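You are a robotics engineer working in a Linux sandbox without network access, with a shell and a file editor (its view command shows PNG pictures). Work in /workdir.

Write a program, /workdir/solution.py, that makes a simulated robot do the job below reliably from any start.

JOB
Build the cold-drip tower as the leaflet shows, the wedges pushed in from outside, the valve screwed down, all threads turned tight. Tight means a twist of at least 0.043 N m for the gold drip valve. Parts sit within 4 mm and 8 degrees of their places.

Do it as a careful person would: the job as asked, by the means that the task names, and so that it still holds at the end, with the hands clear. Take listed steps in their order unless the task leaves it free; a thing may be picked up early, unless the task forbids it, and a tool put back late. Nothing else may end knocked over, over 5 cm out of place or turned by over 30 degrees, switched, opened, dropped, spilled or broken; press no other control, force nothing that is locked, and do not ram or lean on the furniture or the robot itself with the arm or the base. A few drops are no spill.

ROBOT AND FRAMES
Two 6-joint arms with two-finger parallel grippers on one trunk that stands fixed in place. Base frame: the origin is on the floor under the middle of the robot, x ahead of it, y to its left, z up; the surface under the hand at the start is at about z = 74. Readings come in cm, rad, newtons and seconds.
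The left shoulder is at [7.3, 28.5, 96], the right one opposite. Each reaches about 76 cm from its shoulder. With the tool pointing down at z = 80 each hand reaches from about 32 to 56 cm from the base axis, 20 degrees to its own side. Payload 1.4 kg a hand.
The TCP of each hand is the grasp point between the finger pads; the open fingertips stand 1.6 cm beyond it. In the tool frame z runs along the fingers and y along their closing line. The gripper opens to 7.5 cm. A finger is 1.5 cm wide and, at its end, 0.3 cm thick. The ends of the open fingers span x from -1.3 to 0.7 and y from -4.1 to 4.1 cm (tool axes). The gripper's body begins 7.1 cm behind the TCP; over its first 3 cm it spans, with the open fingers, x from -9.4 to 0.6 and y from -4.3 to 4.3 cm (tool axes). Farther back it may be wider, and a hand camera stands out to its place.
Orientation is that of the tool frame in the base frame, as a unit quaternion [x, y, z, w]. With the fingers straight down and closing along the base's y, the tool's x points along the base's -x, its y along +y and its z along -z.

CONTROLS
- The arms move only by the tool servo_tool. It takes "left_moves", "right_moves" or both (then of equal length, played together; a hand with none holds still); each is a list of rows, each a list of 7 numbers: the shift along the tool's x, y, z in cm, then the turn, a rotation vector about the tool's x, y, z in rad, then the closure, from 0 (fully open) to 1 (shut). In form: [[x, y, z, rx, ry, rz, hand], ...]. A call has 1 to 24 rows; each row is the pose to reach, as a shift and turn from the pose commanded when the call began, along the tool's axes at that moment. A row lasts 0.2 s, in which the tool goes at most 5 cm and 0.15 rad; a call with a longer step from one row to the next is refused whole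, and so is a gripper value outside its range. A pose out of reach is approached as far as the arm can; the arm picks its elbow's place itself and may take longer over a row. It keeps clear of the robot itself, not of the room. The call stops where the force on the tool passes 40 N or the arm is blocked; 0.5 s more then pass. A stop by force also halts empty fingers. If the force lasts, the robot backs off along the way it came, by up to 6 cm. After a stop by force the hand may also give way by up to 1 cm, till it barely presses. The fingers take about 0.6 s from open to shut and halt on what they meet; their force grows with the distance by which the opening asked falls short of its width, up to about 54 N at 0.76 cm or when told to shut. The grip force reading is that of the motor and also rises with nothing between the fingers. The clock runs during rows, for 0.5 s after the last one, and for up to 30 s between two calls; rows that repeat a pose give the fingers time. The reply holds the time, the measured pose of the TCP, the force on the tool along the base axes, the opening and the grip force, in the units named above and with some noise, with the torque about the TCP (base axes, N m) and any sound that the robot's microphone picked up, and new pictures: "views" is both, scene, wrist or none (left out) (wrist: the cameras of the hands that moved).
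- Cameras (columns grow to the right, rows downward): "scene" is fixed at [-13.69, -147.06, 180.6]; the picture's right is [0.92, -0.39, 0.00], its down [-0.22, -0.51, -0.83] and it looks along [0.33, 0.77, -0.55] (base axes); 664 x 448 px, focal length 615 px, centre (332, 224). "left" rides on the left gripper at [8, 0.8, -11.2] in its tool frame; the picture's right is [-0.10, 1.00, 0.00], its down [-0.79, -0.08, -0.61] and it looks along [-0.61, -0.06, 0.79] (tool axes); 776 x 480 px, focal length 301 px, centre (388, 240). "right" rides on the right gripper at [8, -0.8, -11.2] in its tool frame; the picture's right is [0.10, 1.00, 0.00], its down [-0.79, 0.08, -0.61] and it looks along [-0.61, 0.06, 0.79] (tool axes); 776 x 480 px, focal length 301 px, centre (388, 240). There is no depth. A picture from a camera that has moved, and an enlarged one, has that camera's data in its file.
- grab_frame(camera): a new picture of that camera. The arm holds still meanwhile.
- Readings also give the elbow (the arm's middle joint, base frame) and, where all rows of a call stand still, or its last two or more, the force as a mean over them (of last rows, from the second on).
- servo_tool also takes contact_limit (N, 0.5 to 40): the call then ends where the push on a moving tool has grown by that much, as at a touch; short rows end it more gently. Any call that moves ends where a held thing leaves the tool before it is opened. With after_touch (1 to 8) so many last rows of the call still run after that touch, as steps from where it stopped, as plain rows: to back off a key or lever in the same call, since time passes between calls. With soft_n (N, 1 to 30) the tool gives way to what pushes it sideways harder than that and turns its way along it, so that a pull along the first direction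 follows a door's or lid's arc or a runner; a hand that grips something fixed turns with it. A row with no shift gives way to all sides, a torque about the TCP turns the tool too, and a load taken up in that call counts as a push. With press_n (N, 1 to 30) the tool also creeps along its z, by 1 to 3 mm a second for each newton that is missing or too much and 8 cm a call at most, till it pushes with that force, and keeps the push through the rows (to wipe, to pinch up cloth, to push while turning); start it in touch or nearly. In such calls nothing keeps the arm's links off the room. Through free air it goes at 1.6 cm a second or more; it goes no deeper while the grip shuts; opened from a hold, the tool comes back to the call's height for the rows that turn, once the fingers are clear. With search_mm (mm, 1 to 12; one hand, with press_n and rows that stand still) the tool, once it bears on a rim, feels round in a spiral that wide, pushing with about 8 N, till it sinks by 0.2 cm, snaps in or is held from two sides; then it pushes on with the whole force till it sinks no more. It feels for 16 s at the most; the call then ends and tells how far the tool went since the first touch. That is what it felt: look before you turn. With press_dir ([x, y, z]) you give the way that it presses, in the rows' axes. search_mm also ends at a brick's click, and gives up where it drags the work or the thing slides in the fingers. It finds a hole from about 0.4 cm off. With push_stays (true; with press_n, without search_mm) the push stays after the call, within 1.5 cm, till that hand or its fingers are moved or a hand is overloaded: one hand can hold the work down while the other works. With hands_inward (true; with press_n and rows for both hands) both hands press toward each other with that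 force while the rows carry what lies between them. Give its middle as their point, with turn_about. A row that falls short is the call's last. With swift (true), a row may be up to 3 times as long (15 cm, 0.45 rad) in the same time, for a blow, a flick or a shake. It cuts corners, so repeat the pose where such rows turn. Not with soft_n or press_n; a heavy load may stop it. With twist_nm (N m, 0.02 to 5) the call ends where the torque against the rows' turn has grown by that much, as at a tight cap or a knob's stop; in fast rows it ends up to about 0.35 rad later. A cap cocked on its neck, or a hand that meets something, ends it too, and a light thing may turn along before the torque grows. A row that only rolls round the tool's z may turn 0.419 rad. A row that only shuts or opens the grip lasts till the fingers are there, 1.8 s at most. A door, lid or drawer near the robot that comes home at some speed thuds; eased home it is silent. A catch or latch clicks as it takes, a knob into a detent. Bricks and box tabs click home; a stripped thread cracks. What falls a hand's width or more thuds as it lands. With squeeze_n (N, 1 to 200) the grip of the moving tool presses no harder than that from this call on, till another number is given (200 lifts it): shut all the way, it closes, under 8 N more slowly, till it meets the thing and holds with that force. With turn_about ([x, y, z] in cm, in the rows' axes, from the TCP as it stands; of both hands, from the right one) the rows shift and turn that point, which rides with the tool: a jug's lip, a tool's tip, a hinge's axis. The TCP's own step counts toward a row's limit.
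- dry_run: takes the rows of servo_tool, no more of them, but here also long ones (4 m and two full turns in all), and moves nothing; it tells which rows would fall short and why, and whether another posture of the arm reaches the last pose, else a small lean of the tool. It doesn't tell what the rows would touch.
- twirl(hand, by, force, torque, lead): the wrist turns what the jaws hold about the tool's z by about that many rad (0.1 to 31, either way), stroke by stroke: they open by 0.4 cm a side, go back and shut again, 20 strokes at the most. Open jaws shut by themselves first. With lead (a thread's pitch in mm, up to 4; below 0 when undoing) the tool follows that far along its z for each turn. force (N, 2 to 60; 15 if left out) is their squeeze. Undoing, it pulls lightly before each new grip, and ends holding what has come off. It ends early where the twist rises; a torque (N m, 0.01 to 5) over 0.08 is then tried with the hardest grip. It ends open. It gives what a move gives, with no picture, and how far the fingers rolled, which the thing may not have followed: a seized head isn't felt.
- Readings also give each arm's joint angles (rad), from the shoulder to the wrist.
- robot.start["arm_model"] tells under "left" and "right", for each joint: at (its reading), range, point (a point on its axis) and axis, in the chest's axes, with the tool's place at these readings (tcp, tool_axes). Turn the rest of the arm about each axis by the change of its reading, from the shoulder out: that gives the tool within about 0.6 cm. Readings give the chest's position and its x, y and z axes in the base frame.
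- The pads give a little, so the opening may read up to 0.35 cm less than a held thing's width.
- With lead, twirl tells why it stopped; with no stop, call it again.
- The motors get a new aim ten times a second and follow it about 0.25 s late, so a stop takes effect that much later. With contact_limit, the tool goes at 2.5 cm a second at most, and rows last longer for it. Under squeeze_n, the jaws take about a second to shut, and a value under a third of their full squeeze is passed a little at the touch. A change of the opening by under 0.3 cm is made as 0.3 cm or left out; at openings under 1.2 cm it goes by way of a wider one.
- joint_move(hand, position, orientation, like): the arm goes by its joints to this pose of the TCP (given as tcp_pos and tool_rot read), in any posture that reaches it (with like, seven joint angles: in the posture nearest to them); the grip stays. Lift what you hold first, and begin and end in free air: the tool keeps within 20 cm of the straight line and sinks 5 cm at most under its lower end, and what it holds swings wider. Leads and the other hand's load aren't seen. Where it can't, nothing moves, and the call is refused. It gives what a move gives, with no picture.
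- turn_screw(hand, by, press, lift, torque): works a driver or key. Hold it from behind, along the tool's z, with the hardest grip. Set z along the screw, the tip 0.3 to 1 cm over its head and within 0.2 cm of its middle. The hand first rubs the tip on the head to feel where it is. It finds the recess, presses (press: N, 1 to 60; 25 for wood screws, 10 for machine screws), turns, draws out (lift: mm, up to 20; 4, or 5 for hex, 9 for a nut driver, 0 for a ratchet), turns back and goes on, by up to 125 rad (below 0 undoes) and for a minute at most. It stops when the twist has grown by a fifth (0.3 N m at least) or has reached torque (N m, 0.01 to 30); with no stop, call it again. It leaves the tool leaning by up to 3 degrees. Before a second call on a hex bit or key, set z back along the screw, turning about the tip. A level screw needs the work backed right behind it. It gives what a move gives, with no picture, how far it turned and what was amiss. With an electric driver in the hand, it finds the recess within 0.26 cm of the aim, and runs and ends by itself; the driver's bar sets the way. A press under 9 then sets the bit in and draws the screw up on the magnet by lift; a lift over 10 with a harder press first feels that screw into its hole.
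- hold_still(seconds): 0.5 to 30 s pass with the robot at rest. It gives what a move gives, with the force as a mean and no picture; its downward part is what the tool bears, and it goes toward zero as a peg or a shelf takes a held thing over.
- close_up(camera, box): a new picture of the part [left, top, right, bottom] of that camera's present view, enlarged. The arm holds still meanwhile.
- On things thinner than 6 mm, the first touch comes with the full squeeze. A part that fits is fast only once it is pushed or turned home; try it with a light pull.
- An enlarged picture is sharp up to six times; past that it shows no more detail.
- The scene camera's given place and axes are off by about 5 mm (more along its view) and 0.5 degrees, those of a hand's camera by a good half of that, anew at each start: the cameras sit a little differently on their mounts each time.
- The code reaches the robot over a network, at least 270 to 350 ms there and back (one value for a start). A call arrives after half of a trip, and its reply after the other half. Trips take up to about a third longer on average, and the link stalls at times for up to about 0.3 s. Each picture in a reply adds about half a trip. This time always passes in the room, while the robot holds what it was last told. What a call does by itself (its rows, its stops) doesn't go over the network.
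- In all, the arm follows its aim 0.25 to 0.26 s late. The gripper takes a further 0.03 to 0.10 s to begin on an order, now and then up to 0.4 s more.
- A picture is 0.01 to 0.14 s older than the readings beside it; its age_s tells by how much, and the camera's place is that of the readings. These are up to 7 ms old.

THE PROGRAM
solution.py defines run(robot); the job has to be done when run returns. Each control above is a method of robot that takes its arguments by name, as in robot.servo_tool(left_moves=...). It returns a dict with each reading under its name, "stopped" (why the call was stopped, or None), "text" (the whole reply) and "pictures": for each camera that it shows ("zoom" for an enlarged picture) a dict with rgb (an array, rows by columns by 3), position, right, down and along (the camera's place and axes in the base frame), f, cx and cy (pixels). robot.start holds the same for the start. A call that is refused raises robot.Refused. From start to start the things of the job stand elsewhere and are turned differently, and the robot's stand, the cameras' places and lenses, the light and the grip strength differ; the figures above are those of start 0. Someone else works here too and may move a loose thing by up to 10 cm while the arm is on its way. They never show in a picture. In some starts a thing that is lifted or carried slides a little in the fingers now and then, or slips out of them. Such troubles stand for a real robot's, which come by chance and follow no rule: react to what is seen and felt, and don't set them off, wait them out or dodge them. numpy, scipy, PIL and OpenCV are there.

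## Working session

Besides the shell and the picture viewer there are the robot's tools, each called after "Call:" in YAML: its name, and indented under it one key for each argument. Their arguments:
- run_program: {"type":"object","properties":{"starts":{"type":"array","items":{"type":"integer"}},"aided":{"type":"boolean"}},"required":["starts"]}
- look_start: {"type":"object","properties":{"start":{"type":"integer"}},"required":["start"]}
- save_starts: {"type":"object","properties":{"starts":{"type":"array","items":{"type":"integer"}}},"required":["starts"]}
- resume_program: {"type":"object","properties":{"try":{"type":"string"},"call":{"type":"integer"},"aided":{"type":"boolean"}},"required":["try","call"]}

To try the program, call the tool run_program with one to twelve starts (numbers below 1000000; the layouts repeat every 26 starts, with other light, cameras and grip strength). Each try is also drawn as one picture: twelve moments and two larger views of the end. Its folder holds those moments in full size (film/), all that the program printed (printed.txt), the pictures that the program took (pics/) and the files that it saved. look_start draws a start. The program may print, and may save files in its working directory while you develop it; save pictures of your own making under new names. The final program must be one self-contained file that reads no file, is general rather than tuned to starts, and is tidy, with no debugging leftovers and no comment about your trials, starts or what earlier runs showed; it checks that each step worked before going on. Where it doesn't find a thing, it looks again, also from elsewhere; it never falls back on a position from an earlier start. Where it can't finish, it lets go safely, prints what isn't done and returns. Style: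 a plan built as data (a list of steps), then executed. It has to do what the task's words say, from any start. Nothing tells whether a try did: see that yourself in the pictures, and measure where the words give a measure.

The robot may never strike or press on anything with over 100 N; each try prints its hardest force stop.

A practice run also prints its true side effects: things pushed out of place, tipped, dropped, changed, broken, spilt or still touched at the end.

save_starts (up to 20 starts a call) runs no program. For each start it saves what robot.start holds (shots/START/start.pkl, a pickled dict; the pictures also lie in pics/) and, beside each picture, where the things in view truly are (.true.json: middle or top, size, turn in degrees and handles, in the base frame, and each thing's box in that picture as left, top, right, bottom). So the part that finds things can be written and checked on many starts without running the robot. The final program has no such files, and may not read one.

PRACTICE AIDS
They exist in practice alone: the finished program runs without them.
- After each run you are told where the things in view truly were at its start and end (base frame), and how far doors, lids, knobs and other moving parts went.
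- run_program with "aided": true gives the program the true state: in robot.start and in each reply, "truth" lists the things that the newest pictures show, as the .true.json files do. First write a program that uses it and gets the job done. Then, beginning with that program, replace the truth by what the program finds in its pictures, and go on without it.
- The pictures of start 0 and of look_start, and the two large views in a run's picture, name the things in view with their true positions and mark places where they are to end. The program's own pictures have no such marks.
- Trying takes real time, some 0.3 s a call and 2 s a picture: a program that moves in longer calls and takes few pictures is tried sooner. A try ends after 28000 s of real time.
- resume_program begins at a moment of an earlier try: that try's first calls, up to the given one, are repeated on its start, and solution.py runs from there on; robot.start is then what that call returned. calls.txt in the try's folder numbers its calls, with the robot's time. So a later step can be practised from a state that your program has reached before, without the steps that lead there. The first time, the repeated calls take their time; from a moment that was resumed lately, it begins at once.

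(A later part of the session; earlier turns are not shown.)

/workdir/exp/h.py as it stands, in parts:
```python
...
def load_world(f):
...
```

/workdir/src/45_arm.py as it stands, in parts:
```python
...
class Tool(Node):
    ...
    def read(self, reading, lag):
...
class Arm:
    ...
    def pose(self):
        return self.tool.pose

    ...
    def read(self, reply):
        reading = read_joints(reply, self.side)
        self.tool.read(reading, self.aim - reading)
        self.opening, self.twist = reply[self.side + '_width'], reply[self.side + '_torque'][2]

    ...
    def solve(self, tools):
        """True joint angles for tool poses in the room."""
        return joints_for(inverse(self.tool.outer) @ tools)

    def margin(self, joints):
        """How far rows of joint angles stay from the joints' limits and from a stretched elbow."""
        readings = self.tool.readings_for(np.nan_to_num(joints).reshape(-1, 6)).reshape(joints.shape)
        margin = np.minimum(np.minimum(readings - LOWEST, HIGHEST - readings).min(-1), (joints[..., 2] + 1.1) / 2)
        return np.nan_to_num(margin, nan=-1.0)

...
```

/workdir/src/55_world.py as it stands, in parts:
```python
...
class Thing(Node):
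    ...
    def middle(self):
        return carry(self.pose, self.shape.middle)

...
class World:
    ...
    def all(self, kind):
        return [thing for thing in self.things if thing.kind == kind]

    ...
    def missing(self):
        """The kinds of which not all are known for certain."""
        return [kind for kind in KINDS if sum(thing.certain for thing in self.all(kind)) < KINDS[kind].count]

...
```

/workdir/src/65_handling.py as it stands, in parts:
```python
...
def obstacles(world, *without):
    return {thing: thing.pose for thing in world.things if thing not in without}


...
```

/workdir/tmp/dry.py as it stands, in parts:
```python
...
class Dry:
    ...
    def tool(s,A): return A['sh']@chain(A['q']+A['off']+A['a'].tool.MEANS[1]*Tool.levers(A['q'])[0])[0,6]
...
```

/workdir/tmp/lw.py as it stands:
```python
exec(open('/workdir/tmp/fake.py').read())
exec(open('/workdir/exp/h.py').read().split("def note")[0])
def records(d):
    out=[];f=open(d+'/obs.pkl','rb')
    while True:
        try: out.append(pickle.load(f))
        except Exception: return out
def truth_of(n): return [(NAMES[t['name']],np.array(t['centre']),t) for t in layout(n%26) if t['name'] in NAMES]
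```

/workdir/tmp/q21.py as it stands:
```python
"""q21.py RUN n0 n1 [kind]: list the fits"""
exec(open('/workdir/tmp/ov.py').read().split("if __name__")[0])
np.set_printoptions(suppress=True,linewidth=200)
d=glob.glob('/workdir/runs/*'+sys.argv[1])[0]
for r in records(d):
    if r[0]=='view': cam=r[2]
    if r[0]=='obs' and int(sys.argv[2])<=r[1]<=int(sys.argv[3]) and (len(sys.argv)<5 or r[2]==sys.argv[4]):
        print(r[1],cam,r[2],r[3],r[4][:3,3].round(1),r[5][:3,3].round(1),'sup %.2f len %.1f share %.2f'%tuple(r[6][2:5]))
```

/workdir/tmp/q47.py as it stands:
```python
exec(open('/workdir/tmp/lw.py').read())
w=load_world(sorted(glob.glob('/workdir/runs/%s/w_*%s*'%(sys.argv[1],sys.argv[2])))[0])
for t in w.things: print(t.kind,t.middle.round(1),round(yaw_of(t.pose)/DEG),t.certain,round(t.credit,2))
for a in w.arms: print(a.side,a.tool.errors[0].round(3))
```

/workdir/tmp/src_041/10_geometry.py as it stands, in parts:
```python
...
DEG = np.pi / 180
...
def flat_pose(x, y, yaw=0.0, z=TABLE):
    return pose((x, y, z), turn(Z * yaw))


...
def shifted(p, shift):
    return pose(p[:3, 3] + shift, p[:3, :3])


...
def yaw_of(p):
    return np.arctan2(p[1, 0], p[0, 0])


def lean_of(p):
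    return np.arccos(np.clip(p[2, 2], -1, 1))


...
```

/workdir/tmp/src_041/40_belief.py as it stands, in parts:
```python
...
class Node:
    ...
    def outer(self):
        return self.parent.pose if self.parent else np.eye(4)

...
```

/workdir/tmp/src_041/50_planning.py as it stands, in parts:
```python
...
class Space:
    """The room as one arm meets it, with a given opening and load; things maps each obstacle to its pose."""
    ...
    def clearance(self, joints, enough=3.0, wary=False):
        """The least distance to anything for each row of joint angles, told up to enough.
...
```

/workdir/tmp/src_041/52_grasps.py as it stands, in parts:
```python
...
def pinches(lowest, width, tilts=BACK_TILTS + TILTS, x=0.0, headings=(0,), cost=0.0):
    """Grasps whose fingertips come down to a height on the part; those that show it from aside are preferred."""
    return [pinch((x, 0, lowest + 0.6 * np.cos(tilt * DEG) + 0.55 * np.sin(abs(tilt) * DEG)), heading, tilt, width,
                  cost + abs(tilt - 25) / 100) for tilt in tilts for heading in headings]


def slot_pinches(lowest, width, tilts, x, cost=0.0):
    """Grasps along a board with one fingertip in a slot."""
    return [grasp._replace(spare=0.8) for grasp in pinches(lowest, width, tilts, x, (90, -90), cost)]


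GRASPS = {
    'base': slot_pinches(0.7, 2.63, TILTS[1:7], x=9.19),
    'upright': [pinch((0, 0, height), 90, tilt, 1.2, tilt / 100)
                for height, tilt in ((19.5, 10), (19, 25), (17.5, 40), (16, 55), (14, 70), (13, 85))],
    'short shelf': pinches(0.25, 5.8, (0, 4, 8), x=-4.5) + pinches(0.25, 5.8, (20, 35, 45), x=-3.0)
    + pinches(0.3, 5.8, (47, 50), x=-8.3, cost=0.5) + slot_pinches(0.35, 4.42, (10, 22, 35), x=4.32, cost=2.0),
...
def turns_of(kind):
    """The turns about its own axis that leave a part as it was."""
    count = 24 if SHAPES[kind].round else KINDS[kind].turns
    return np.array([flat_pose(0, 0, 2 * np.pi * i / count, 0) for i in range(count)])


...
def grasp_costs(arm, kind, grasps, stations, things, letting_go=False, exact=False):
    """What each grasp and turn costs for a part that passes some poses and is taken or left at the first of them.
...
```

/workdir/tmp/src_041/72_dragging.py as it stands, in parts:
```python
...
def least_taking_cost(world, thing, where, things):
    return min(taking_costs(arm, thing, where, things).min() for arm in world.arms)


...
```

View /workdir/tmp/v.png

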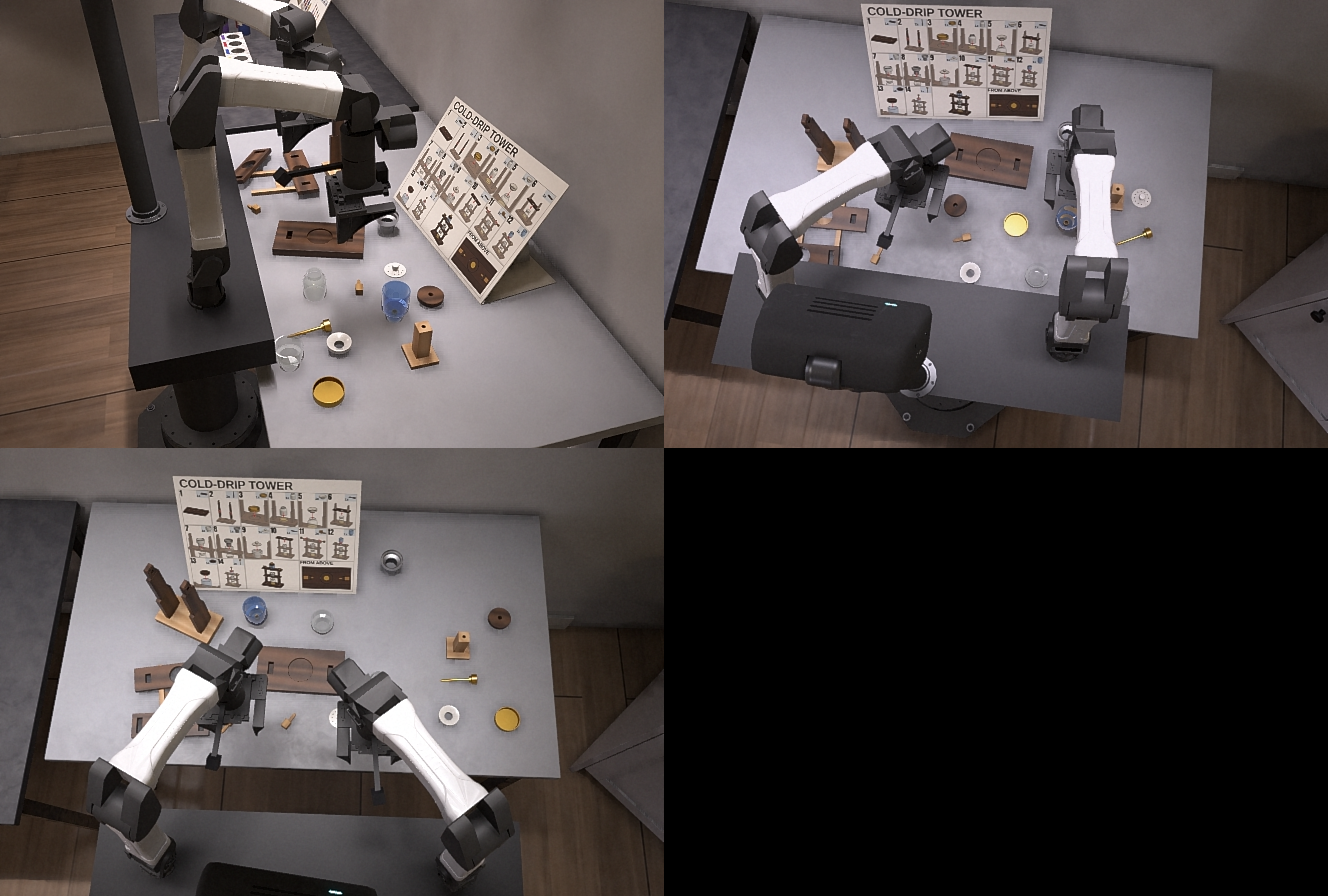

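```bash
cd /workdir && sed -n 168,211p src/20_shapes.py; cat src/15_kinematics.py | sed -n 3,54p; grep -n "def margin" -A8 src/45_arm.py; grep -n "def tool_axes" -A4 src/*.py
```

```text
    return Shape([box(0.04 - head, -0.02, 0.76, 0.04, 1.77), box(0, pin - 0.64, half, 0, high), box(0, pin, tip, 0, high)], lines=lines)


def shelf_rest():
    rails = [((-8.0, 8.0), (y - 0.6, y + 0.6), (0, 1.2)) for y in (-4.5, 4.5)]
    lines = [np.add(line, (0, y, 0)) for y in (-4.5, 4.5) for line in box_lines(-8.0, 8.0, 0.6, 0, 1.2)]
    return Shape(rails + [box(-1.2, 1.2, 3.9, 0, 0.4)], lines=lines + [((x, -3.9, 0.4), (x, 3.9, 0.4)) for x in (-1.2, 1.2)])


def turned(profile, marked, clear=False):
    """A turned part; marked lists the corners of its profile that show as rings."""
    return Shape(profile=profile, rings=[profile[i] for i in marked], clear=clear)


def glass(height):
    return [(0, 0), (1.8, 0), (2.09, 2.6), (2.63, 2.6), (2.8, 2.8), (2.8, height), (2.55, height), (2.55, 2.95), (1.72, 2.95),
            (1.68, 0.4), (0, 0.4)]


LOWER_SHOULDER, UPPER_SHOULDER = 11.2, 20.7
SHAPES = {
    'base': board(10.5, 5.5, 2.0, 1.565, 0.35, 3.02, 1.55),
    'upright': upright(),
    'short shelf': board(9.0, 2.9, 1.2, 1.865, 0, 2.18, 0),
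    'long shelf': board(10.5, 2.9, 1.2, 1.165, 0, 2.18, 0),
    'wedge': wedge(),
    'dish': turned([(0, 0), (2.8, 0), (2.9, 0.1), (2.9, 1.48), (2.74, 1.48), (2.66, 0.4), (0, 0.4)], (3, 4, 5)),
    'carafe': turned([(0, 0), (2.26, 0), (2.5, 0.29), (2.5, 4.06), (2.27, 4.54), (1.98, 5.14), (1.7, 5.44), (1.7, 6.2), (1.44, 6.2),
                      (1.44, 5.44), (2.3, 4.0), (2.3, 0.4), (0, 0.4)], (7, 8), clear=True),
    'collar': turned([(1.0, 0), (1.3, 0), (1.35, 0.8), (2.4, 0.86), (2.4, 1.9), (2.3, 1.9), (0.98, 1.1)], (4, 6)),
    'brewing glass': turned(glass(5.3), (1, 3, 5, 6, 8, 9), clear=True),
    'basket': turned([(0, 0), (1.6, 0), (1.6, 2.8), (2.2, 2.8), (2.45, 3.1), (2.45, 3.84), (2.8, 3.84), (2.8, 4.7), (2.76, 4.7),
                      (2.76, 4.05), (2.3, 4.05), (2.38, 3.3), (1.51, 2.91), (1.51, 0.3), (0, 0.3)], (7, 10, 11, 12, 13)),
    'spreader': turned([(0, 0), (2.45, 0), (2.45, 0.3), (0.6, 0.3), (0.6, 0.8), (0.78, 0.9), (0.78, 1.8), (0.55, 2.0), (0, 2.0)], (2,)),
    'blue glass': turned(glass(7.5), (1, 3, 5, 6), clear=True),
    'lid': turned([(0.48, 0), (2.45, 0), (2.47, 0.72), (2.8, 0.72), (2.8, 1.63), (2.68, 1.75), (0.54, 1.75), (0.48, 1.65)], (4, 6)),
    'valve': turned([(0, 0), (0.15, 0), (0.3, 0.74), (0.3, 7.0), (0.87, 7.0), (0.87, 7.6), (1.3, 7.6), (1.3, 8.72), (0.9, 8.9), (0, 8.9)],
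                    (4, 6, 7)),
    'rack': Shape([box(-7.5, 7.5, 4.0, 0, 1.95)], lines=box_lines(-7.5, 7.5, 4.0, 0, 1.95)),
    'rest': shelf_rest(),
    'leaflet': Shape([box(0, 0.3, 21.0, 0, 29.7)], lines=loop([(0, -21.0, 0), (0, 21.0, 0), (0, 21.0, 29.7), (0, -21.0, 29.7)])),
    'stand': Shape([box(-2.8, 2.8, 2.8, 0, 0.9), box(-1.29, 1.29, 1.29, 0.9, 8.15)], rings=[(0.4, 8.15)],
                   lines=box_lines(-2.8, 2.8, 2.8, 0, 0.9) + box_lines(-1.29, 1.29, 1.29, 0.9, 8.15)),
}
# ---------------------------------------------------------------- kinematics of an arm, from its shoulder

AXES = (2, 1, 1, 1, 0, 2)
LINKS = np.array([(0, 0, 0), (2.01, 0, 0), (0, 0, 26.4), (24.49, 0, 6.0), (0, 0, -7.38), (0, 0, 0)])
FLANGE = pose((-4.405, 0, -16.645), np.diag([-1.0, 1.0, -1.0]))
LOWEST = np.array([-2.5, -1.536, -1.536, -3.107, -1.536, -2.059])
HIGHEST = np.array([2.5, 2.059, 1.483, -0.035, 1.536, 2.059])


def chain(joints):
    """The frames of the six links and the tool, for each row of joint angles."""
    joints = np.reshape(joints, (-1, 6))
    frames = np.tile(np.eye(4), (len(joints), 7, 1, 1))
    frames[:, :6, :3, 3], frames[:, 6] = LINKS, FLANGE
    cosine, sine = np.cos(joints), np.sin(joints)
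    for i, axis in enumerate(AXES):
        a, b = (axis + 1) % 3, (axis + 2) % 3
        frames[:, i, a, a] = frames[:, i, b, b] = cosine[:, i]
        frames[:, i, b, a], frames[:, i, a, b] = sine[:, i], -sine[:, i]
    for i in range(1, 7):
        frames[:, i] = frames[:, i - 1] @ frames[:, i]
    return frames


def joints_for(tools):
    """The joint angles, elbow up, for tool poses; not numbers where a pose is beyond the arm's length."""
    wrist = tools @ inverse(FLANGE)
    bearing = np.arctan2(wrist[..., 1, 3], wrist[..., 0, 3])
    cosine, sine = np.cos(bearing)[..., None], np.sin(bearing)[..., None]
    onward = cosine * wrist[..., 0, :] + sine * wrist[..., 1, :]
    sideways = cosine * wrist[..., 1, :] - sine * wrist[..., 0, :]
    pitch = np.arctan2(onward[..., 2], wrist[..., 2, 2])
    out = onward[..., 3] - LINKS[4, 2] * np.sin(pitch) - LINKS[1, 0]
    up = wrist[..., 2, 3] - LINKS[4, 2] * np.cos(pitch)
    upper, lower, span = LINKS[2, 2], np.linalg.norm(LINKS[3]), np.hypot(out, up)
    with np.errstate(invalid='ignore'):
        shoulder = np.arctan2(out, up) - np.arccos((upper ** 2 + span ** 2 - lower ** 2) / (2 * upper * span))
        elbow = np.arccos((span ** 2 - upper ** 2 - lower ** 2) / (2 * upper * lower)) - np.arctan2(LINKS[3, 0], LINKS[3, 2])
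    return np.stack([bearing, shoulder, elbow, pitch - shoulder - elbow, -np.arcsin(np.clip(sideways[..., 2], -1, 1)),
                     np.arctan2(sideways[..., 0], sideways[..., 1])], -1)


def jacobian(frames, point):
    """The nudge of the tool, about a point, for each joint's turn."""
    axes = frames[range(6), :3, AXES]
    return np.hstack([cross(axes, point - frames[:6, :3, 3]), axes]).T


def read_joints(reply, side):
    sign = 1 if side == 'right' else -1
    raw = np.array(reply[side + '_joint angles'])[[0, 1, 3, 4, 5, 6]]
    return (raw - np.pi / 2 * np.array([0, 0, 1, 1, 1, 0])) * (sign, 1, 1, 1, -sign, -sign)
155:    def margin(self, joints):
156-        """How far rows of joint angles stay from the joints' limits and from a stretched elbow."""
157-        readings = self.tool.readings_for(np.nan_to_num(joints).reshape(-1, 6)).reshape(joints.shape)
158-        margin = np.minimum(np.minimum(readings - LOWEST, HIGHEST - readings).min(-1), (joints[..., 2] + 1.1) / 2)
159-        return np.nan_to_num(margin, nan=-1.0)
160-
161-    def balls(self, joints, opening=None, load=None):
162-        """Centres, for each row of joint angles, and radii of balls that cover the load, the hand and the links."""
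163-        frames = self.tool.outer @ chain(joints)
src/10_geometry.py:111:def tool_axes(heading, tilt):
src/10_geometry.py-112-    """Fingers that close level and point down, then tilted toward the heading."""
src/10_geometry.py-113-    return turn(Z * heading) @ turn(-Y * tilt) @ np.diag([-1.0, 1.0, -1.0])
```

```bash
cd /workdir && cat tmp/dry.py | head -70; cat tmp/q42.py
```

```text
"""dry sim: kinematics with friction, synthetic fits, no contacts"""
exec(open('/workdir/tmp/fake.py').read())
exec(open('/workdir/exp/h.py').read())
import copy
class Dry:
    class Refused(Exception):pass
    def __init__(s,w,seed=0):
        s.w=w;s.rng=np.random.default_rng(seed);s.t=0;s.n=0;s.true={t:t.pose for t in w.things};s.low=(9,'')
        s.A={a.side:dict(a=a,aim=a.aim.copy(),q=a.tool.reading.copy(),w=a.opening,off=a.tool.errors[0]+s.rng.normal(size=6)*.004,sh=a.tool.outer,held=None,mount=a.camera.local) for a in w.arms}
    def tool(s,A): return A['sh']@chain(A['q']+A['off']+A['a'].tool.MEANS[1]*Tool.levers(A['q'])[0])[0,6]
    def reply(s):
        r={'stopped':None,'time':s.t}
        for k,A in s.A.items():
            g=1 if k=='right' else -1;raw=A['q']*(g,1,1,1,-g,-g)+np.pi/2*np.array([0,0,1,1,1,0]);r[k+'_joint angles']=np.insert(raw,2,0);r[k+'_width']=A['w'];r[k+'_force']=[0,0,0];r[k+'_torque']=[0,0,0]
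        return r
    def joint_move(s,hand,**k): s.A[hand]['aim']=s.A[hand]['q'].copy();s.t+=1;return s.reply()
    def hold_still(s,seconds): s.t+=seconds;return s.reply()
    def servo_tool(s,left_moves=None,right_moves=None,**k):
        for side,rows in (('left',left_moves),('right',right_moves)):
            if rows is None: continue
            A=s.A[side];T0=chain(A['aim'])[0,6];prev=np.eye(4);band=np.array([6,-.5,6,11.5,12.5,12])*1e-3+Arm.DRAG_PER_LEVER*np.abs(Tool.levers(A['q'])[0]);s.t+=.2*len(rows)+.85;assert len(rows)<=24
            for r in rows:
                M=pose(r[:3],turn(r[3:6]));d=difference(M,prev);prev=M;assert np.linalg.norm(d[:3])<=5 and np.linalg.norm(d[3:])<=.15,d
                A['aim']=joints_for(T0@M);assert np.isfinite(A['aim']).all()
                c=A['aim']-A['a'].friction(A['q']).mean(0);q=np.clip(A['q'],c-band,c+band);A['q']=q+(np.abs(q-A['q'])>1e-4)*s.rng.normal(size=6)*.001*(r is rows[-1] or r is rows[-3])
                if A['held'] and A['held'][0] not in s.w.placed.values(): s.true[A['held'][0]]=s.tool(A)@A['held'][1]
            c=rows[-1][6];T=s.tool(A)
            if A['a'].push and A['held'] and abs(rows[-1][5])>.3: V=A['held'][0];s.true[V]=shifted(s.true[V],-.033*Z*((inverse(s.true[s.w.placed['lid']])@s.true[V])[2,3]>-5.25));A['held']=(V,inverse(T)@s.true[V])
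            if (A['a'].push or c==1 and T[2,3]<77 and 'T' in A and abs((T-A['T'])[2,3])<0.5 and np.linalg.norm((T-A['T'])[:2,3])>2.5) and not A['held']:
                t=min(s.true,key=lambda t:np.linalg.norm(carry(s.true[t],t.shape.middle)-(A.get('T',T))[:3,3]));s.true[t]=shifted(s.true[t],(T-A['T'])[:3,3]*(1,1,0))
            A['T']=T
            if c<1 or not A['held'] and 'squeeze_n' not in k: A['w']=7.5*(1-c);A['held']=None
            elif not A['held'] and k.get('squeeze_n')==40:
                A['w']=3.1
                for n,t in s.w.placed.items():
                    if t.kind=='wedge': s.true[t]=seat_pose(SEATS[n],{a:s.true[b] for a,b in s.w.placed.items()}) if 0 else s.true[t]@pose(X*(Seating(A['a'],t,SEATS[n]).out()))
            elif not A['held']:
                t=min(s.true,key=lambda t:t.shape.distance(carry(inverse(s.true[t])@T,PAD[None]))[0]+9*(t.kind not in GRASPS));A['held']=(t,inverse(T)@s.true[t]);A['w']=min(GRASPS[t.kind],key=lambda g:np.abs(g.tool[2,3]-(inverse(s.true[t])@T)[2,3])).width-.1
        return s.reply()
    def pic(s,camera,box=None):
        s.t+=.45;s.n+=1;cam=s.w.scene if camera=='scene' else s.A[camera]['a'].camera;p=dict(cam.lens);H,W=p['rgb'].shape[:2]
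        if camera!='scene':
            A=s.A[camera];C=A['a'].nominal_shoulder@chain(A['q'])[0,6]@A['a'].nominal_mount;p.update(position=C[:3,3],right=C[:3,0],down=C[:3,1],along=C[:3,2])
        if box: z=W/(box[2]-box[0]);p.update(f=p['f']*z,cx=(p['cx']-box[0])*z,cy=(p['cy']-box[1])*z)
        return p
    def grab_frame(s,camera): return {'pictures':{camera:s.pic(camera)}}
    def close_up(s,camera,box): return {'pictures':{'zoom':s.pic(camera,box)}}
def dry_fit(w,view,shape,where,cov,thing=None):
    R=w.robot;view.camera=view.source.pose;view.solids=[(t.shape,t.pose) for t in w.things if t is not thing];prior=np.linalg.inv(cov+1e-8*np.eye(6))
    A=R.A.get(view.source.name);C=R.tool(A)@A['mount'] if A else view.camera;seen=view.camera@inverse(C)@R.true[thing]
    if shape.round: seen=seen@turns_of(thing.kind)[0]@flat_pose(0,0,yaw_of(inverse(seen)@where),0)
    else: seen=min(seen@turns_of(thing.kind),key=lambda p:np.linalg.norm(difference(p,where)))
    P,T,L=view.edges(shape,where)
    if len(P)<10: f=Fit(where,np.zeros((6,6)),0,0,0)
    else:
        S=view.normals(shape,where,P,T)[2];ppc=view.focal/np.linalg.norm(carry(where,shape.middle)-view.camera[:3,3]);I=size_aside(S.T@S*min(1,25/len(P))/(.2+(.025*ppc)**2))
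        f=Fit(nudged(where,np.linalg.solve(I+prior,I@difference(seen,where))),I,.9,L,(len(P)>=20)*L/view.whole_length(shape,where))
    _S['fit']=f;_S['cov']=cov;return f,prior
World.fit=dry_fit;World.search_with=lambda w,c:None
def dry(n,only=None,log=None):
    w=load_world('/workdir/tmp/W/%s.pkl'%n);w.placed={};w.last_seen={}
    if not w.all('rest'): assume_rest(w)
    for a in w.arms: a.hold=None
    R=w.robot=Dry(w);_S.update(log=open('/workdir/tmp/dry%s.txt'%n,'w'),n=0);globals()['snapshot']=lambda w,tag:note('SNAP',tag,'cpu %.0f'%time.process_time());t0=time.time();bad=[]
    for i,st in enumerate(PLAN):
        if i and (only is None or i in only):
            if not carry_out(w,st): bad.append(st.name);break
    return '%s: robot %.0fs pics %d cpu %.0fs %s'%(n,R.t,R.n,time.time()-t0,bad)
if __name__=='__main__':
    from multiprocessing import Pool
exec(open('/workdir/tmp/lw.py').read())
w=load_world(sorted(glob.glob('runs/040_start63/w_*look-over*'))[0])
small=['dish','carafe','collar','brewing glass','basket','spreader','blue glass','lid','valve','wedge']
P=[(n,k,m,t) for n in range(20) for k,m,t in truth_of(n)]
d=lambda m:min(np.hypot(m[0]-6,m[1]-s*30) for s in (-1,1))
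for k in KINDS:
    Q=[(round(d(m)),n) for n,kk,m,t in P if kk==k]
    if Q: print(k,'far',sorted(Q)[-3:],'near x',sorted((round(m[0]),round(m[1]),n) for n,kk,m,t in P if kk==k)[:3])
S=[(n,m,t) for n,k,m,t in P if k in small and (d(m)>62 or m[0]<23)]
for k in small:
    th=w.all(k)[0];bad=[]
    for n,m,t in S:
        c=least_taking_cost(w,th,resting(k,m[0],m[1],t['yaw']*DEG),{})
        if c>6: bad.append((round(m[0]),round(m[1]),round(c)))
    print(k,bad)
```

```bash
cd /workdir && for n in 20 21 22 24 25; do cp runs/041_start$n/w_*look-over* tmp/W/$n.pkl; done; cat > tmp/q51.py <<'EOF'
exec(open('/workdir/tmp/lw.py').read())
for n in sys.argv[1:]:
    w=load_world('/workdir/tmp/W/%s.pkl'%n);print(n,'missing',w.missing(),'shoulders',[a.tool.outer[:3,3].round(1).tolist() for a in w.arms],'area',w.area.round().tolist())
    for t in w.things:
        if t.kind in GRASPS:
            a,b=least_taking_cost(w,t,t.pose,{}),least_taking_cost(w,t,t.pose,obstacles(w,t))
            if b>3: print('   ',t.kind,t.middle.round(1),round(yaw_of(t.pose)/DEG),'lean %.0f'%(lean_of(t.pose)/DEG),t.certain,'alone %.1f among %.1f'%(a,b))
        if t.kind in('rest','long shelf') and t.middle[0]<35: print('      ',t.kind,t.middle.round(1),round(yaw_of(t.pose)/DEG),t.certain)
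EOF
python3 tmp/q51.py 20 21 22 24 25; for n in 21 24; do grep -E "PICK|TROUBLE|DRAG|dragged" runs/041_start$n/log.txt | cut -c1-110 | awk '{k=$3$4$5$6; if (k!=p) print; p=k}'; done
```

```text
20 missing [] shoulders [[5.4, 29.9, 96.0], [6.4, -30.2, 96.1]] area [[23.0, -47.0], [66.0, 45.0]]
21 missing [] shoulders [[6.4, 30.1, 95.9], [5.0, -30.2, 95.7]] area [[15.0, -51.0], [54.0, 40.0]]
       rest [29.2 22.1 74.6] 175 True
    wedge [20.3 11.6 74.9] 120 lean 0 True alone 2.9 among 3.5
    short shelf [22.2 30.9 75.3] 55 lean 5 True alone 104.6 among 104.6
22 missing [] shoulders [[5.2, 30.5, 96.0], [6.2, -30.3, 96.0]] area [[32.0, -48.0], [82.0, 45.0]]
    basket [ 79.5 -17.   76.3] 0 lean 0 True alone 216.6 among 216.6
24 missing ['carafe'] shoulders [[6.0, 29.9, 96.0], [5.7, -30.1, 96.2]] area [[16.0, -50.0], [61.0, 42.0]]
       long shelf [29.5 29.6 75.8] 93 True
    short shelf [19.4 33.  75.5] 93 lean 14 True alone 104.6 among 104.6
       rest [24.4 31.3 74.6] -177 True
25 missing ['rest'] shoulders [[6.4, 29.8, 95.9], [5.3, -29.7, 96.1]] area [[24.0, -66.0], [77.0, 29.0]]
    valve [ 60.4 -54.9  74.8] 109 lean 82 True alone 0.5 among 5.5
 215  295.3 PICK base right cost 0.47 tilt 30 [33.6  -5.64 75.  ]
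 252  360.7 PICK upright left cost 0.42 tilt 25 [46.3  24.02 86.3 ]
 348  521.2 PICK dish right cost 1.96 tilt 15 [ 24.8  -48.24  74.74]
 416  640.1 PICK carafe right cost 1.02 tilt 28 [ 28.38 -22.45  77.1 ]
 463  705.8 PICK collar right cost 1.0 tilt 28 [ 29.46 -38.29  74.95]
 568  848.8 TROUBLE no hand can bring the short shelf to its place
 199  273.2 PICK wedge right cost 2.91 tilt 28 [22.14 15.23 74.88]
 204  300.6 TROUBLE the lid has been moved
 357  469.1 PICK wedge right cost 3.81 tilt 28 [22.12 15.33 74.87]
 398  565.1 PICK base left cost 0.51 tilt 20 [49.47 -7.58 75.01]
 419  603.3 TROUBLE the base has slipped
 440  618.1 PICK base left cost 0.56 tilt 20 [46.12 -3.8  75.  ]
 477  690.5 PICK upright left cost 0.42 tilt 25 [45.05 31.15 86.29]
 583  842.4 PICK dish right cost 2.42 tilt 15 [ 34.13 -16.5   74.73]
 631  924.6 PICK carafe right cost 1.12 tilt 28 [ 20.72 -42.13  77.1 ]
 681 1009.3 PICK collar right cost 1.52 tilt 28 [20.82 -7.35 74.99]
 728 1088.7 TROUBLE no hand can bring the short shelf to its place
```

```bash
cd /workdir && grep -n "^def board" -A12 src/20_shapes.py; grep -n "^SLOT_AT\|SLOT_AT =" src/*.py; cat > tmp/q52.py <<'EOF'
exec(open('/workdir/tmp/lw.py').read())
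def at(g,y): return g._replace(tool=shifted(g.tool,y*Y))
T=range(-75,80,5)
F={'across %.0f'%x:pinches(0.3,5.8,T,x=x) for x in (-8.3,-6,-4,0,4,8.3)}
F['hole wall']=[at(g,2.54) for g in pinches(0.3,0.72,T)]+[at(g,-2.54) for g in pinches(0.3,0.72,T)]
F['slot-hole']=slot_pinches(0.35,4.42,T,4.32)
F['slot-end']=slot_pinches(0.35,1.15,T,8.43)
F['slot-end off']=[at(g,y) for g in slot_pinches(0.5,1.15,T,8.43) for y in (-1,1)]
for n in (21,24):
    w=load_world('/workdir/tmp/W/%s.pkl'%n);t=w.all('short shelf')[0];print(n,[(x['centre'],x['yaw'],x.get('tilt')) for k,m,x in truth_of(n) if 'shelf' in k],t.pose[:3,2].round(2))
    for name,G in F.items():
        o=[]
        for a in w.arms:
            c=grasp_costs(a,t.kind,G,[t.pose,shifted(t.pose,3*Z)],obstacles(w,t));i,j=np.unravel_index(c.argmin(),c.shape);tool=t.pose@turns_of(t.kind)[j]@G[i].tool;q=a.solve(tool)
            o.append('%s %.1f z%s x%s m%.2f'%(a.side,c.min(),tool[:3,2].round(1),tool[:3,0].round(1),a.margin(q)))
        print('  ',name,*o)
EOF
python3 tmp/q52.py
```

```text
129:def board(x, y, height, slot, slot_floor, hole, hole_floor):
130-    """A board with two slots and a round hole; floors at zero let them go right through."""
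131-    inner, outer = SLOT_AT - SLOT_HALF, SLOT_AT + SLOT_HALF
132-    boxes = [((-x, x), (max(slot, hole), y), (0, height)), ((-x, x), (-y, -max(slot, hole)), (0, height))]
133-    lines = box_lines(-x, x, y, 0, height)
134-    for side in (-1, 1):
135-        boxes += [box(*sorted((side * hole, side * inner)), y, 0, height), box(*sorted((side * outer, side * x)), y, 0, height)]
136-        boxes += [((side * SLOT_AT - 1, side * SLOT_AT + 1), sorted((s * slot, s * y)), (0, height)) for s in (-1, 1)]
137-        lines += frame_lines(side * inner, side * outer, slot, height) + frame_lines(side * inner, side * outer, slot, slot_floor)
138-    if hole_floor:
139-        boxes += [box(-x, x, y, 0, slot_floor), box(-hole, hole, y, 0, hole_floor)]
140-    wall = min(hole * 1.42, y)
141-    profile = [(hole, hole_floor), (wall, hole_floor), (wall, height), (hole, height)]
src/20_shapes.py:125:SLOT_AT = 7.2
21 [([21.6, 30.8, 75.4], -124.0, 17), ([34.7, 23.9, 75.8], -90.0, 0)] [-0.06  0.06  1.  ]
   across -8 left 104.7 z[-0.2 -0.5 -0.9] x[-0.5 -0.7  0.5] m0.42 right 104.6 z[ 0.4  0.5 -0.7] x[-0.4 -0.6 -0.7] m0.53
   across -6 left 104.7 z[-0.1 -0.3 -0.9] x[-0.6 -0.8  0.4] m0.38 right 104.6 z[ 0.4  0.5 -0.8] x[-0.4 -0.7 -0.6] m0.39
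   across -4 left 62.9 z[-0.4 -0.6 -0.7] x[-0.4 -0.5  0.7] m0.72 right 104.6 z[ 0.4  0.5 -0.8] x[-0.4 -0.7 -0.6] m0.32
   across 0 left 1.4 z[-0.2 -0.5 -0.9] x[-0.5 -0.7  0.5] m0.75 right 104.6 z[ 0.5  0.6 -0.6] x[-0.3 -0.6 -0.8] m0.31
   across 4 left 0.6 z[-0.1 -0.3 -1. ] x[-0.6 -0.8  0.3] m0.68 right 104.7 z[ 0.5  0.7 -0.5] x[-0.2 -0.5 -0.9] m0.29
   across 8 left 0.5 z[ 0.1 -0.1 -1. ] x[-0.6 -0.8  0. ] m0.61 right 104.8 z[ 0.6  0.8 -0.3] x[-0.1 -0.3 -1. ] m0.23
   hole wall left 0.5 z[-0.1 -0.3 -1. ] x[-0.6 -0.8  0.3] m0.58 right 104.6 z[ 0.5  0.6 -0.6] x[-0.3 -0.6 -0.8] m0.36
   slot-hole left 0.5 z[-0.2  0.1 -1. ] x[-0.8  0.6  0.3] m0.71 right 216.6 z[-0.3  0.2 -0.9] x[ 0.8 -0.5 -0.3] m-1.00
   slot-end left 0.3 z[-0.2  0.1 -1. ] x[-0.8  0.6  0.2] m0.74 right 28.7 z[-0.5  0.4 -0.8] x[-0.6  0.4  0.6] m0.17
   slot-end off left 0.3 z[-0.1  0.  -1. ] x[-0.8  0.6  0.1] m0.71 right 6.4 z[-0.3  0.2 -0.9] x[-0.8  0.5  0.3] m0.11
24 [([19.1, 32.9, 75.5], -87.0, 15), ([29.2, 29.5, 75.8], -87.0, 0)] [-0.25  0.    0.97]
   across -8 left 105.0 z[ 0.   1.  -0.3] x[-0.3  0.3  0.9] m0.48 right 104.5 z[ 0.2  0.5 -0.8] x[ 0.2 -0.9 -0.5] m0.39
   across -6 left 104.9 z[ 0.   0.9 -0.3] x[-0.3  0.3  0.9] m0.61 right 104.5 z[ 0.2  0.6 -0.8] x[ 0.2 -0.8 -0.5] m0.38
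   across -4 left 104.9 z[ 0.   0.9 -0.3] x[-0.3  0.3  0.9] m0.69 right 104.6 z[ 0.2  0.6 -0.8] x[ 0.2 -0.8 -0.6] m0.38
   across 0 left 104.9 z[ 0.1  0.9 -0.5] x[-0.2  0.5  0.8] m0.69 right 104.6 z[ 0.1  0.8 -0.6] x[ 0.2 -0.6 -0.7] m0.36
   across 4 left 104.9 z[ 0.1  0.8 -0.6] x[-0.2  0.6  0.8] m0.75 right 104.7 z[ 0.1  0.9 -0.5] x[ 0.2 -0.5 -0.8] m0.31
   across 8 left 104.8 z[ 0.2  0.6 -0.8] x[-0.2  0.8  0.6] m0.69 right 104.8 z[ 0.   1.  -0.3] x[ 0.3 -0.3 -0.9] m0.23
   hole wall left 104.7 z[ 0.3 -0.3 -0.9] x[-0.  -0.9  0.3] m0.32 right 104.6 z[ 0.1  0.7 -0.7] x[ 0.2 -0.7 -0.7] m0.31
   slot-hole left 2.0 z[-0.4 -0.  -0.9] x[-0.9 -0.   0.4] m0.69 right 216.6 z[-0.2 -0.  -1. ] x[ 1.   0.1 -0.2] m-1.00
   slot-end left 1.6 z[-0.4 -0.  -0.9] x[-0.9 -0.   0.4] m0.68 right 216.6 z[-0.2 -0.  -1. ] x[ 1.   0.1 -0.2] m-1.00
   slot-end off left 1.2 z[-0.4 -0.  -0.9] x[-0.9 -0.   0.4] m0.79 right 216.6 z[-0.2 -0.  -1. ] x[ 1.   0.1 -0.2] m-1.00
```

```bash
cd /workdir && python3 tmp/q21.py 041_start21 0 570 "short shelf" | cut -c1-100 | head -20;  python3 tmp/q21.py 041_start24 0 730 "short shelf" | cut -c1-100 | head -8; python3 tmp/q47.py 041_start21 look-over | grep shelf
```

```text
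204 left short shelf True [ 31.5  39.  108.3] [22.2 30.9 75. ] sup 0.68 len 85.2 share 0.81
218 right short shelf False [ 37.5 -25.4  89. ] [22.2 30.8 74.7] sup 0.46 len 75.5 share 0.94
237 right short shelf False [ 48.2 -10.4  87.9] [22.2 30.9 74.7] sup 0.40 len 26.8 share 0.42
282 right short shelf False [ 19.3 -29.1  97.6] [22.2 30.9 74.7] sup 0.41 len 91.0 share 0.93
328 right short shelf False [ 18.1 -22.   95.5] [22.2 30.9 74.7] sup 0.39 len 10.1 share 0.00
160 left short shelf True [ 31.4  38.3 108. ] [19.6 33.  74.9] sup 0.97 len 78.9 share 0.71
202 right short shelf True [22.4 14.  96.1] [19.6 33.  74.9] sup 0.86 len 100.8 share 0.88
206 right short shelf True [22.5 14.1 95.9] [19.6 32.9 74.9] sup 0.86 len 100.9 share 0.88
215 scene short shelf True [ -3.7 -17.  219.4] [19.6 32.9 74.8] sup 0.96 len 53.4 share 0.64
225 scene short shelf True [ -3.8 -17.  219.3] [19.6 32.9 74.8] sup 0.93 len 54.4 share 0.65
285 right short shelf True [ 28.6 -21.9 103.1] [19.6 32.9 74.9] sup 0.80 len 67.5 share 1.01
293 left short shelf True [ 18.2  40.1 107.7] [19.5 33.  74.8] sup 0.90 len 95.1 share 0.92
321 left short shelf True [ 31.4  38.4 107.9] [19.6 33.  74.8] sup 0.96 len 77.7 share 0.70
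long shelf [35.3 24.  75.8] 90 True 0.97
short shelf [22.2 30.9 75.3] 55 True 0.7
```

```bash
cd /workdir && python3 tmp/ov.py 041_start24 160 202 && cp tmp/v.png tmp/v1.png && python3 tmp/ov.py 041_start21 204 282 && python3 -c "
from PIL import Image
a,b=Image.open('/workdir/tmp/v1.png'),Image.open('/workdir/tmp/v.png')
W=Image.new('RGB',(a.width,a.height+b.height));W.paste(a,(0,0));W.paste(b,(0,a.height));W.save('/workdir/tmp/v.png')"
```

```text
(no output)
```

View /workdir/tmp/v.png

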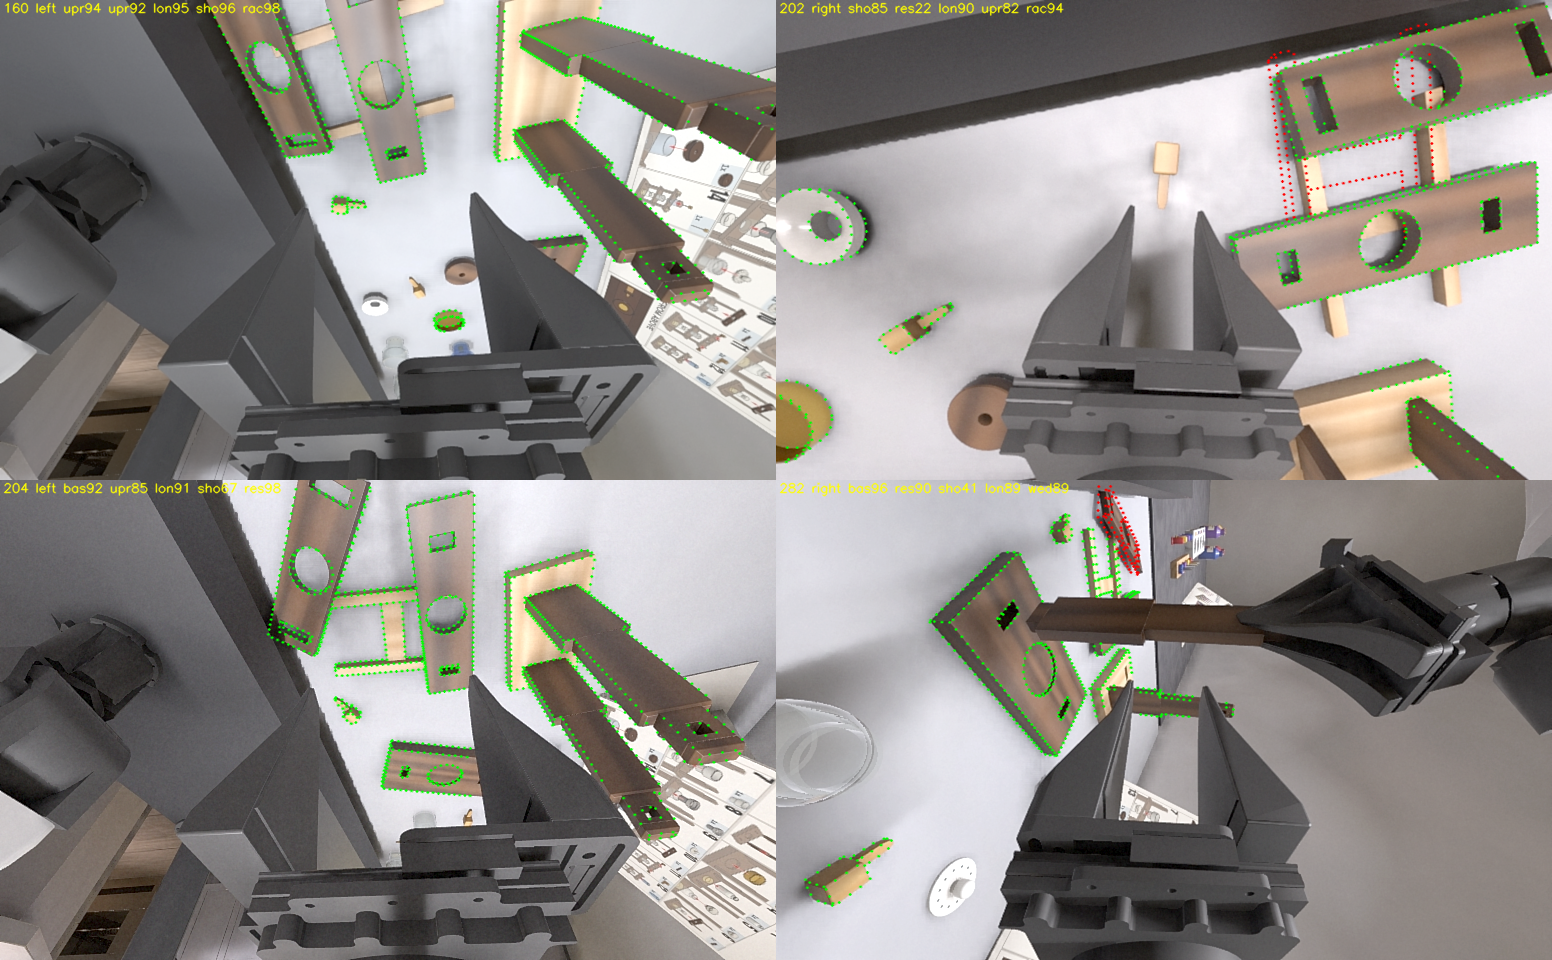

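```bash
cd /workdir && cat > tmp/q53.py <<'EOF'
exec(open('/workdir/tmp/lw.py').read())
w=load_world('/workdir/tmp/W/22.pkl');t=w.all('basket')[0];a=w.right
for x in (0,-.5,-1,-1.5,-2):
  for low in (3.9,3.2):
    o=[]
    for tilt in (30,35,40,45,50,55):
        G=pinches(low,5.6,[tilt],x=x);G=[g._replace(tool=flat_pose(0,0,h*DEG,0)@g.tool) for g in G for h in (0,5,10)]
        c=grasp_costs(a,t.kind,G,[t.pose,shifted(t.pose,3*Z)],obstacles(w,t));tools=t.pose@turns_of(t.kind)@np.array([g.tool for g in G])[:,None];q=a.solve(tools);m=a.margin(q);i=np.unravel_index(m.argmax(),m.shape)
        o.append('%d: %.1f m%.2f r%.1f'%(tilt,c.min(),m.max(),Space(a,obstacles(w,t),7.1).clearance(np.nan_to_num(q[i]))[0]))
    print(x,low,' | '.join(o))
print(a.tool.errors[0].round(3),w.all('leaflet')[0].pose[:3,3])
EOF
python3 tmp/q53.py; sed -n 20,37p src/45_arm.py
```

```text
0 3.9 30: 216.6 m-1.00 r3.0 | 35: 216.6 m-1.00 r3.0 | 40: 216.7 m-1.00 r3.0 | 45: 216.7 m-1.00 r3.0 | 50: 216.7 m-1.00 r3.0 | 55: 216.7 m-1.00 r3.0
0 3.2 30: 216.6 m-1.00 r3.0 | 35: 216.6 m-1.00 r3.0 | 40: 216.7 m-1.00 r3.0 | 45: 216.7 m-1.00 r3.0 | 50: 216.7 m-1.00 r3.0 | 55: 216.7 m-1.00 r3.0
-0.5 3.9 30: 216.6 m-1.00 r3.0 | 35: 216.6 m-1.00 r3.0 | 40: 216.7 m-1.00 r3.0 | 45: 216.7 m-1.00 r3.0 | 50: 216.7 m-1.00 r3.0 | 55: 216.7 m-1.00 r3.0
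-0.5 3.2 30: 216.6 m-1.00 r3.0 | 35: 216.6 m-1.00 r3.0 | 40: 216.7 m-1.00 r3.0 | 45: 216.7 m-1.00 r3.0 | 50: 216.7 m-1.00 r3.0 | 55: 216.7 m-1.00 r3.0
-1 3.9 30: 216.6 m-1.00 r3.0 | 35: 216.6 m-1.00 r3.0 | 40: 216.7 m-1.00 r3.0 | 45: 216.7 m-1.00 r3.0 | 50: 216.7 m-1.00 r3.0 | 55: 216.7 m-1.00 r3.0
-1 3.2 30: 216.6 m-1.00 r3.0 | 35: 216.6 m-1.00 r3.0 | 40: 216.7 m-1.00 r3.0 | 45: 216.7 m-1.00 r3.0 | 50: 216.7 m-1.00 r3.0 | 55: 216.7 m-1.00 r3.0
-1.5 3.9 30: 216.6 m-1.00 r3.0 | 35: 216.6 m-1.00 r3.0 | 40: 216.7 m-1.00 r3.0 | 45: 216.7 m-1.00 r3.0 | 50: 216.7 m-1.00 r3.0 | 55: 216.7 m-1.00 r3.0
-1.5 3.2 30: 216.6 m-1.00 r3.0 | 35: 216.6 m-1.00 r3.0 | 40: 216.7 m-1.00 r3.0 | 45: 216.7 m-1.00 r3.0 | 50: 216.7 m-1.00 r3.0 | 55: 216.7 m-1.00 r3.0
-2 3.9 30: 216.6 m-1.00 r3.0 | 35: 216.6 m-1.00 r3.0 | 40: 216.7 m-1.00 r3.0 | 45: 216.7 m-1.00 r3.0 | 50: 216.7 m-1.00 r3.0 | 55: 216.7 m-1.00 r3.0
-2 3.2 30: 216.6 m-1.00 r3.0 | 35: 216.6 m-1.00 r3.0 | 40: 216.7 m-1.00 r3.0 | 45: 216.7 m-1.00 r3.0 | 50: 216.7 m-1.00 r3.0 | 55: 216.7 m-1.00 r3.0
[ 0.003 -0.007  0.013  0.032  0.004  0.002] [70.936 12.641 75.23 ]
def balls(radius, xs, ys, zs):
    return [(x, y, z, radius) for x in xs for y in ys for z in zs]


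def finger_balls():
    """Balls that fill a finger; those of the tip, which is steered by sight, may come closer to things."""
    result = []
    for z in (1.38, 0.7, 0.0, -0.8, -1.7, -2.7, -3.9, -5.9):
        radius = max(np.interp(-z, -FINGER_BACK[:, 2], FINGER_BACK[:, 1]) / 2, 0.22)
        far = np.interp(-z, (-1.6, -0.6, 3.8, 5.1), (-0.45, -1.5, -5.5, -9.9))
        spared = np.interp(z, (-1.5, 0.7), (0, 0.4))
        result += balls(radius - spared, np.linspace(far + radius, 0.65 - radius, 2 + int(-far / (1 + radius))), [radius], [z])
    return np.array(result + balls(1.5, np.linspace(-8.4, -2.4, 4), [1.5], [-5.9]))


FINGER_BALLS = finger_balls()
PALM_BALLS = np.array(balls(1.2, np.linspace(-8.5, -0.5, 5), np.linspace(-3.6, 3.6, 5), [-7.4])
                      + balls(3.1, [-4.4], [0], np.linspace(-10.5, -18.5, 5)) + balls(1.5, [-8.3], [0], [-9.5])
```

```bash
cd /workdir && sed -i 's/for x in (0,-.5,-1,-1.5,-2)/for x in (0,.5,1,1.5)/; s/for tilt in (30,35,40,45,50,55)/for tilt in (-35,-40,-43,-46,-49,-52)/' tmp/q53.py && python3 tmp/q53.py
```

```text
0 3.9 -35: 216.9 m-1.00 r3.0 | -40: 216.9 m-1.00 r3.0 | -43: 216.9 m-1.00 r3.0 | -46: 217.0 m-1.00 r3.0 | -49: 217.0 m-0.86 r1.3 | -52: 217.0 m-0.87 r0.8
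0 3.2 -35: 216.9 m-1.00 r3.0 | -40: 216.9 m-1.00 r3.0 | -43: 216.9 m-1.00 r3.0 | -46: 217.0 m-1.00 r3.0 | -49: 217.0 m-0.93 r0.6 | -52: 217.0 m-0.87 r0.1
0.5 3.9 -35: 216.9 m-1.00 r3.0 | -40: 216.9 m-1.00 r3.0 | -43: 216.9 m-1.00 r3.0 | -46: 217.0 m-0.92 r1.9 | -49: 217.0 m-0.85 r1.3 | -52: 217.0 m-0.79 r0.8
0.5 3.2 -35: 216.9 m-1.00 r3.0 | -40: 216.9 m-1.00 r3.0 | -43: 216.9 m-1.00 r3.0 | -46: 217.0 m-0.92 r1.2 | -49: 217.0 m-0.85 r0.6 | -52: 217.0 m-0.79 r0.1
1 3.9 -35: 216.9 m-1.00 r3.0 | -40: 216.9 m-1.00 r3.0 | -43: 216.9 m-0.91 r2.5 | -46: 217.0 m-0.84 r1.9 | -49: 217.0 m-0.77 r1.3 | -52: 217.0 m-0.79 r0.8
1 3.2 -35: 216.9 m-1.00 r3.0 | -40: 216.9 m-1.00 r3.0 | -43: 216.9 m-0.91 r1.8 | -46: 217.0 m-0.84 r1.2 | -49: 217.0 m-0.77 r0.6 | -52: 217.0 m-0.79 r0.1
1.5 3.9 -35: 216.9 m-1.00 r3.0 | -40: 216.9 m-0.99 r3.0 | -43: 216.9 m-0.83 r2.5 | -46: 217.0 m-0.75 r1.9 | -49: 217.0 m-0.77 r1.3 | -52: 217.0 m-0.70 r0.8
1.5 3.2 -35: 216.9 m-1.00 r3.0 | -40: 216.9 m-0.99 r2.3 | -43: 216.9 m-0.83 r1.8 | -46: 217.0 m-0.75 r1.2 | -49: 217.0 m-0.77 r0.6 | -52: 217.0 m-0.70 r0.1
[ 0.003 -0.007  0.013  0.032  0.004  0.002] [70.936 12.641 75.23 ]
```

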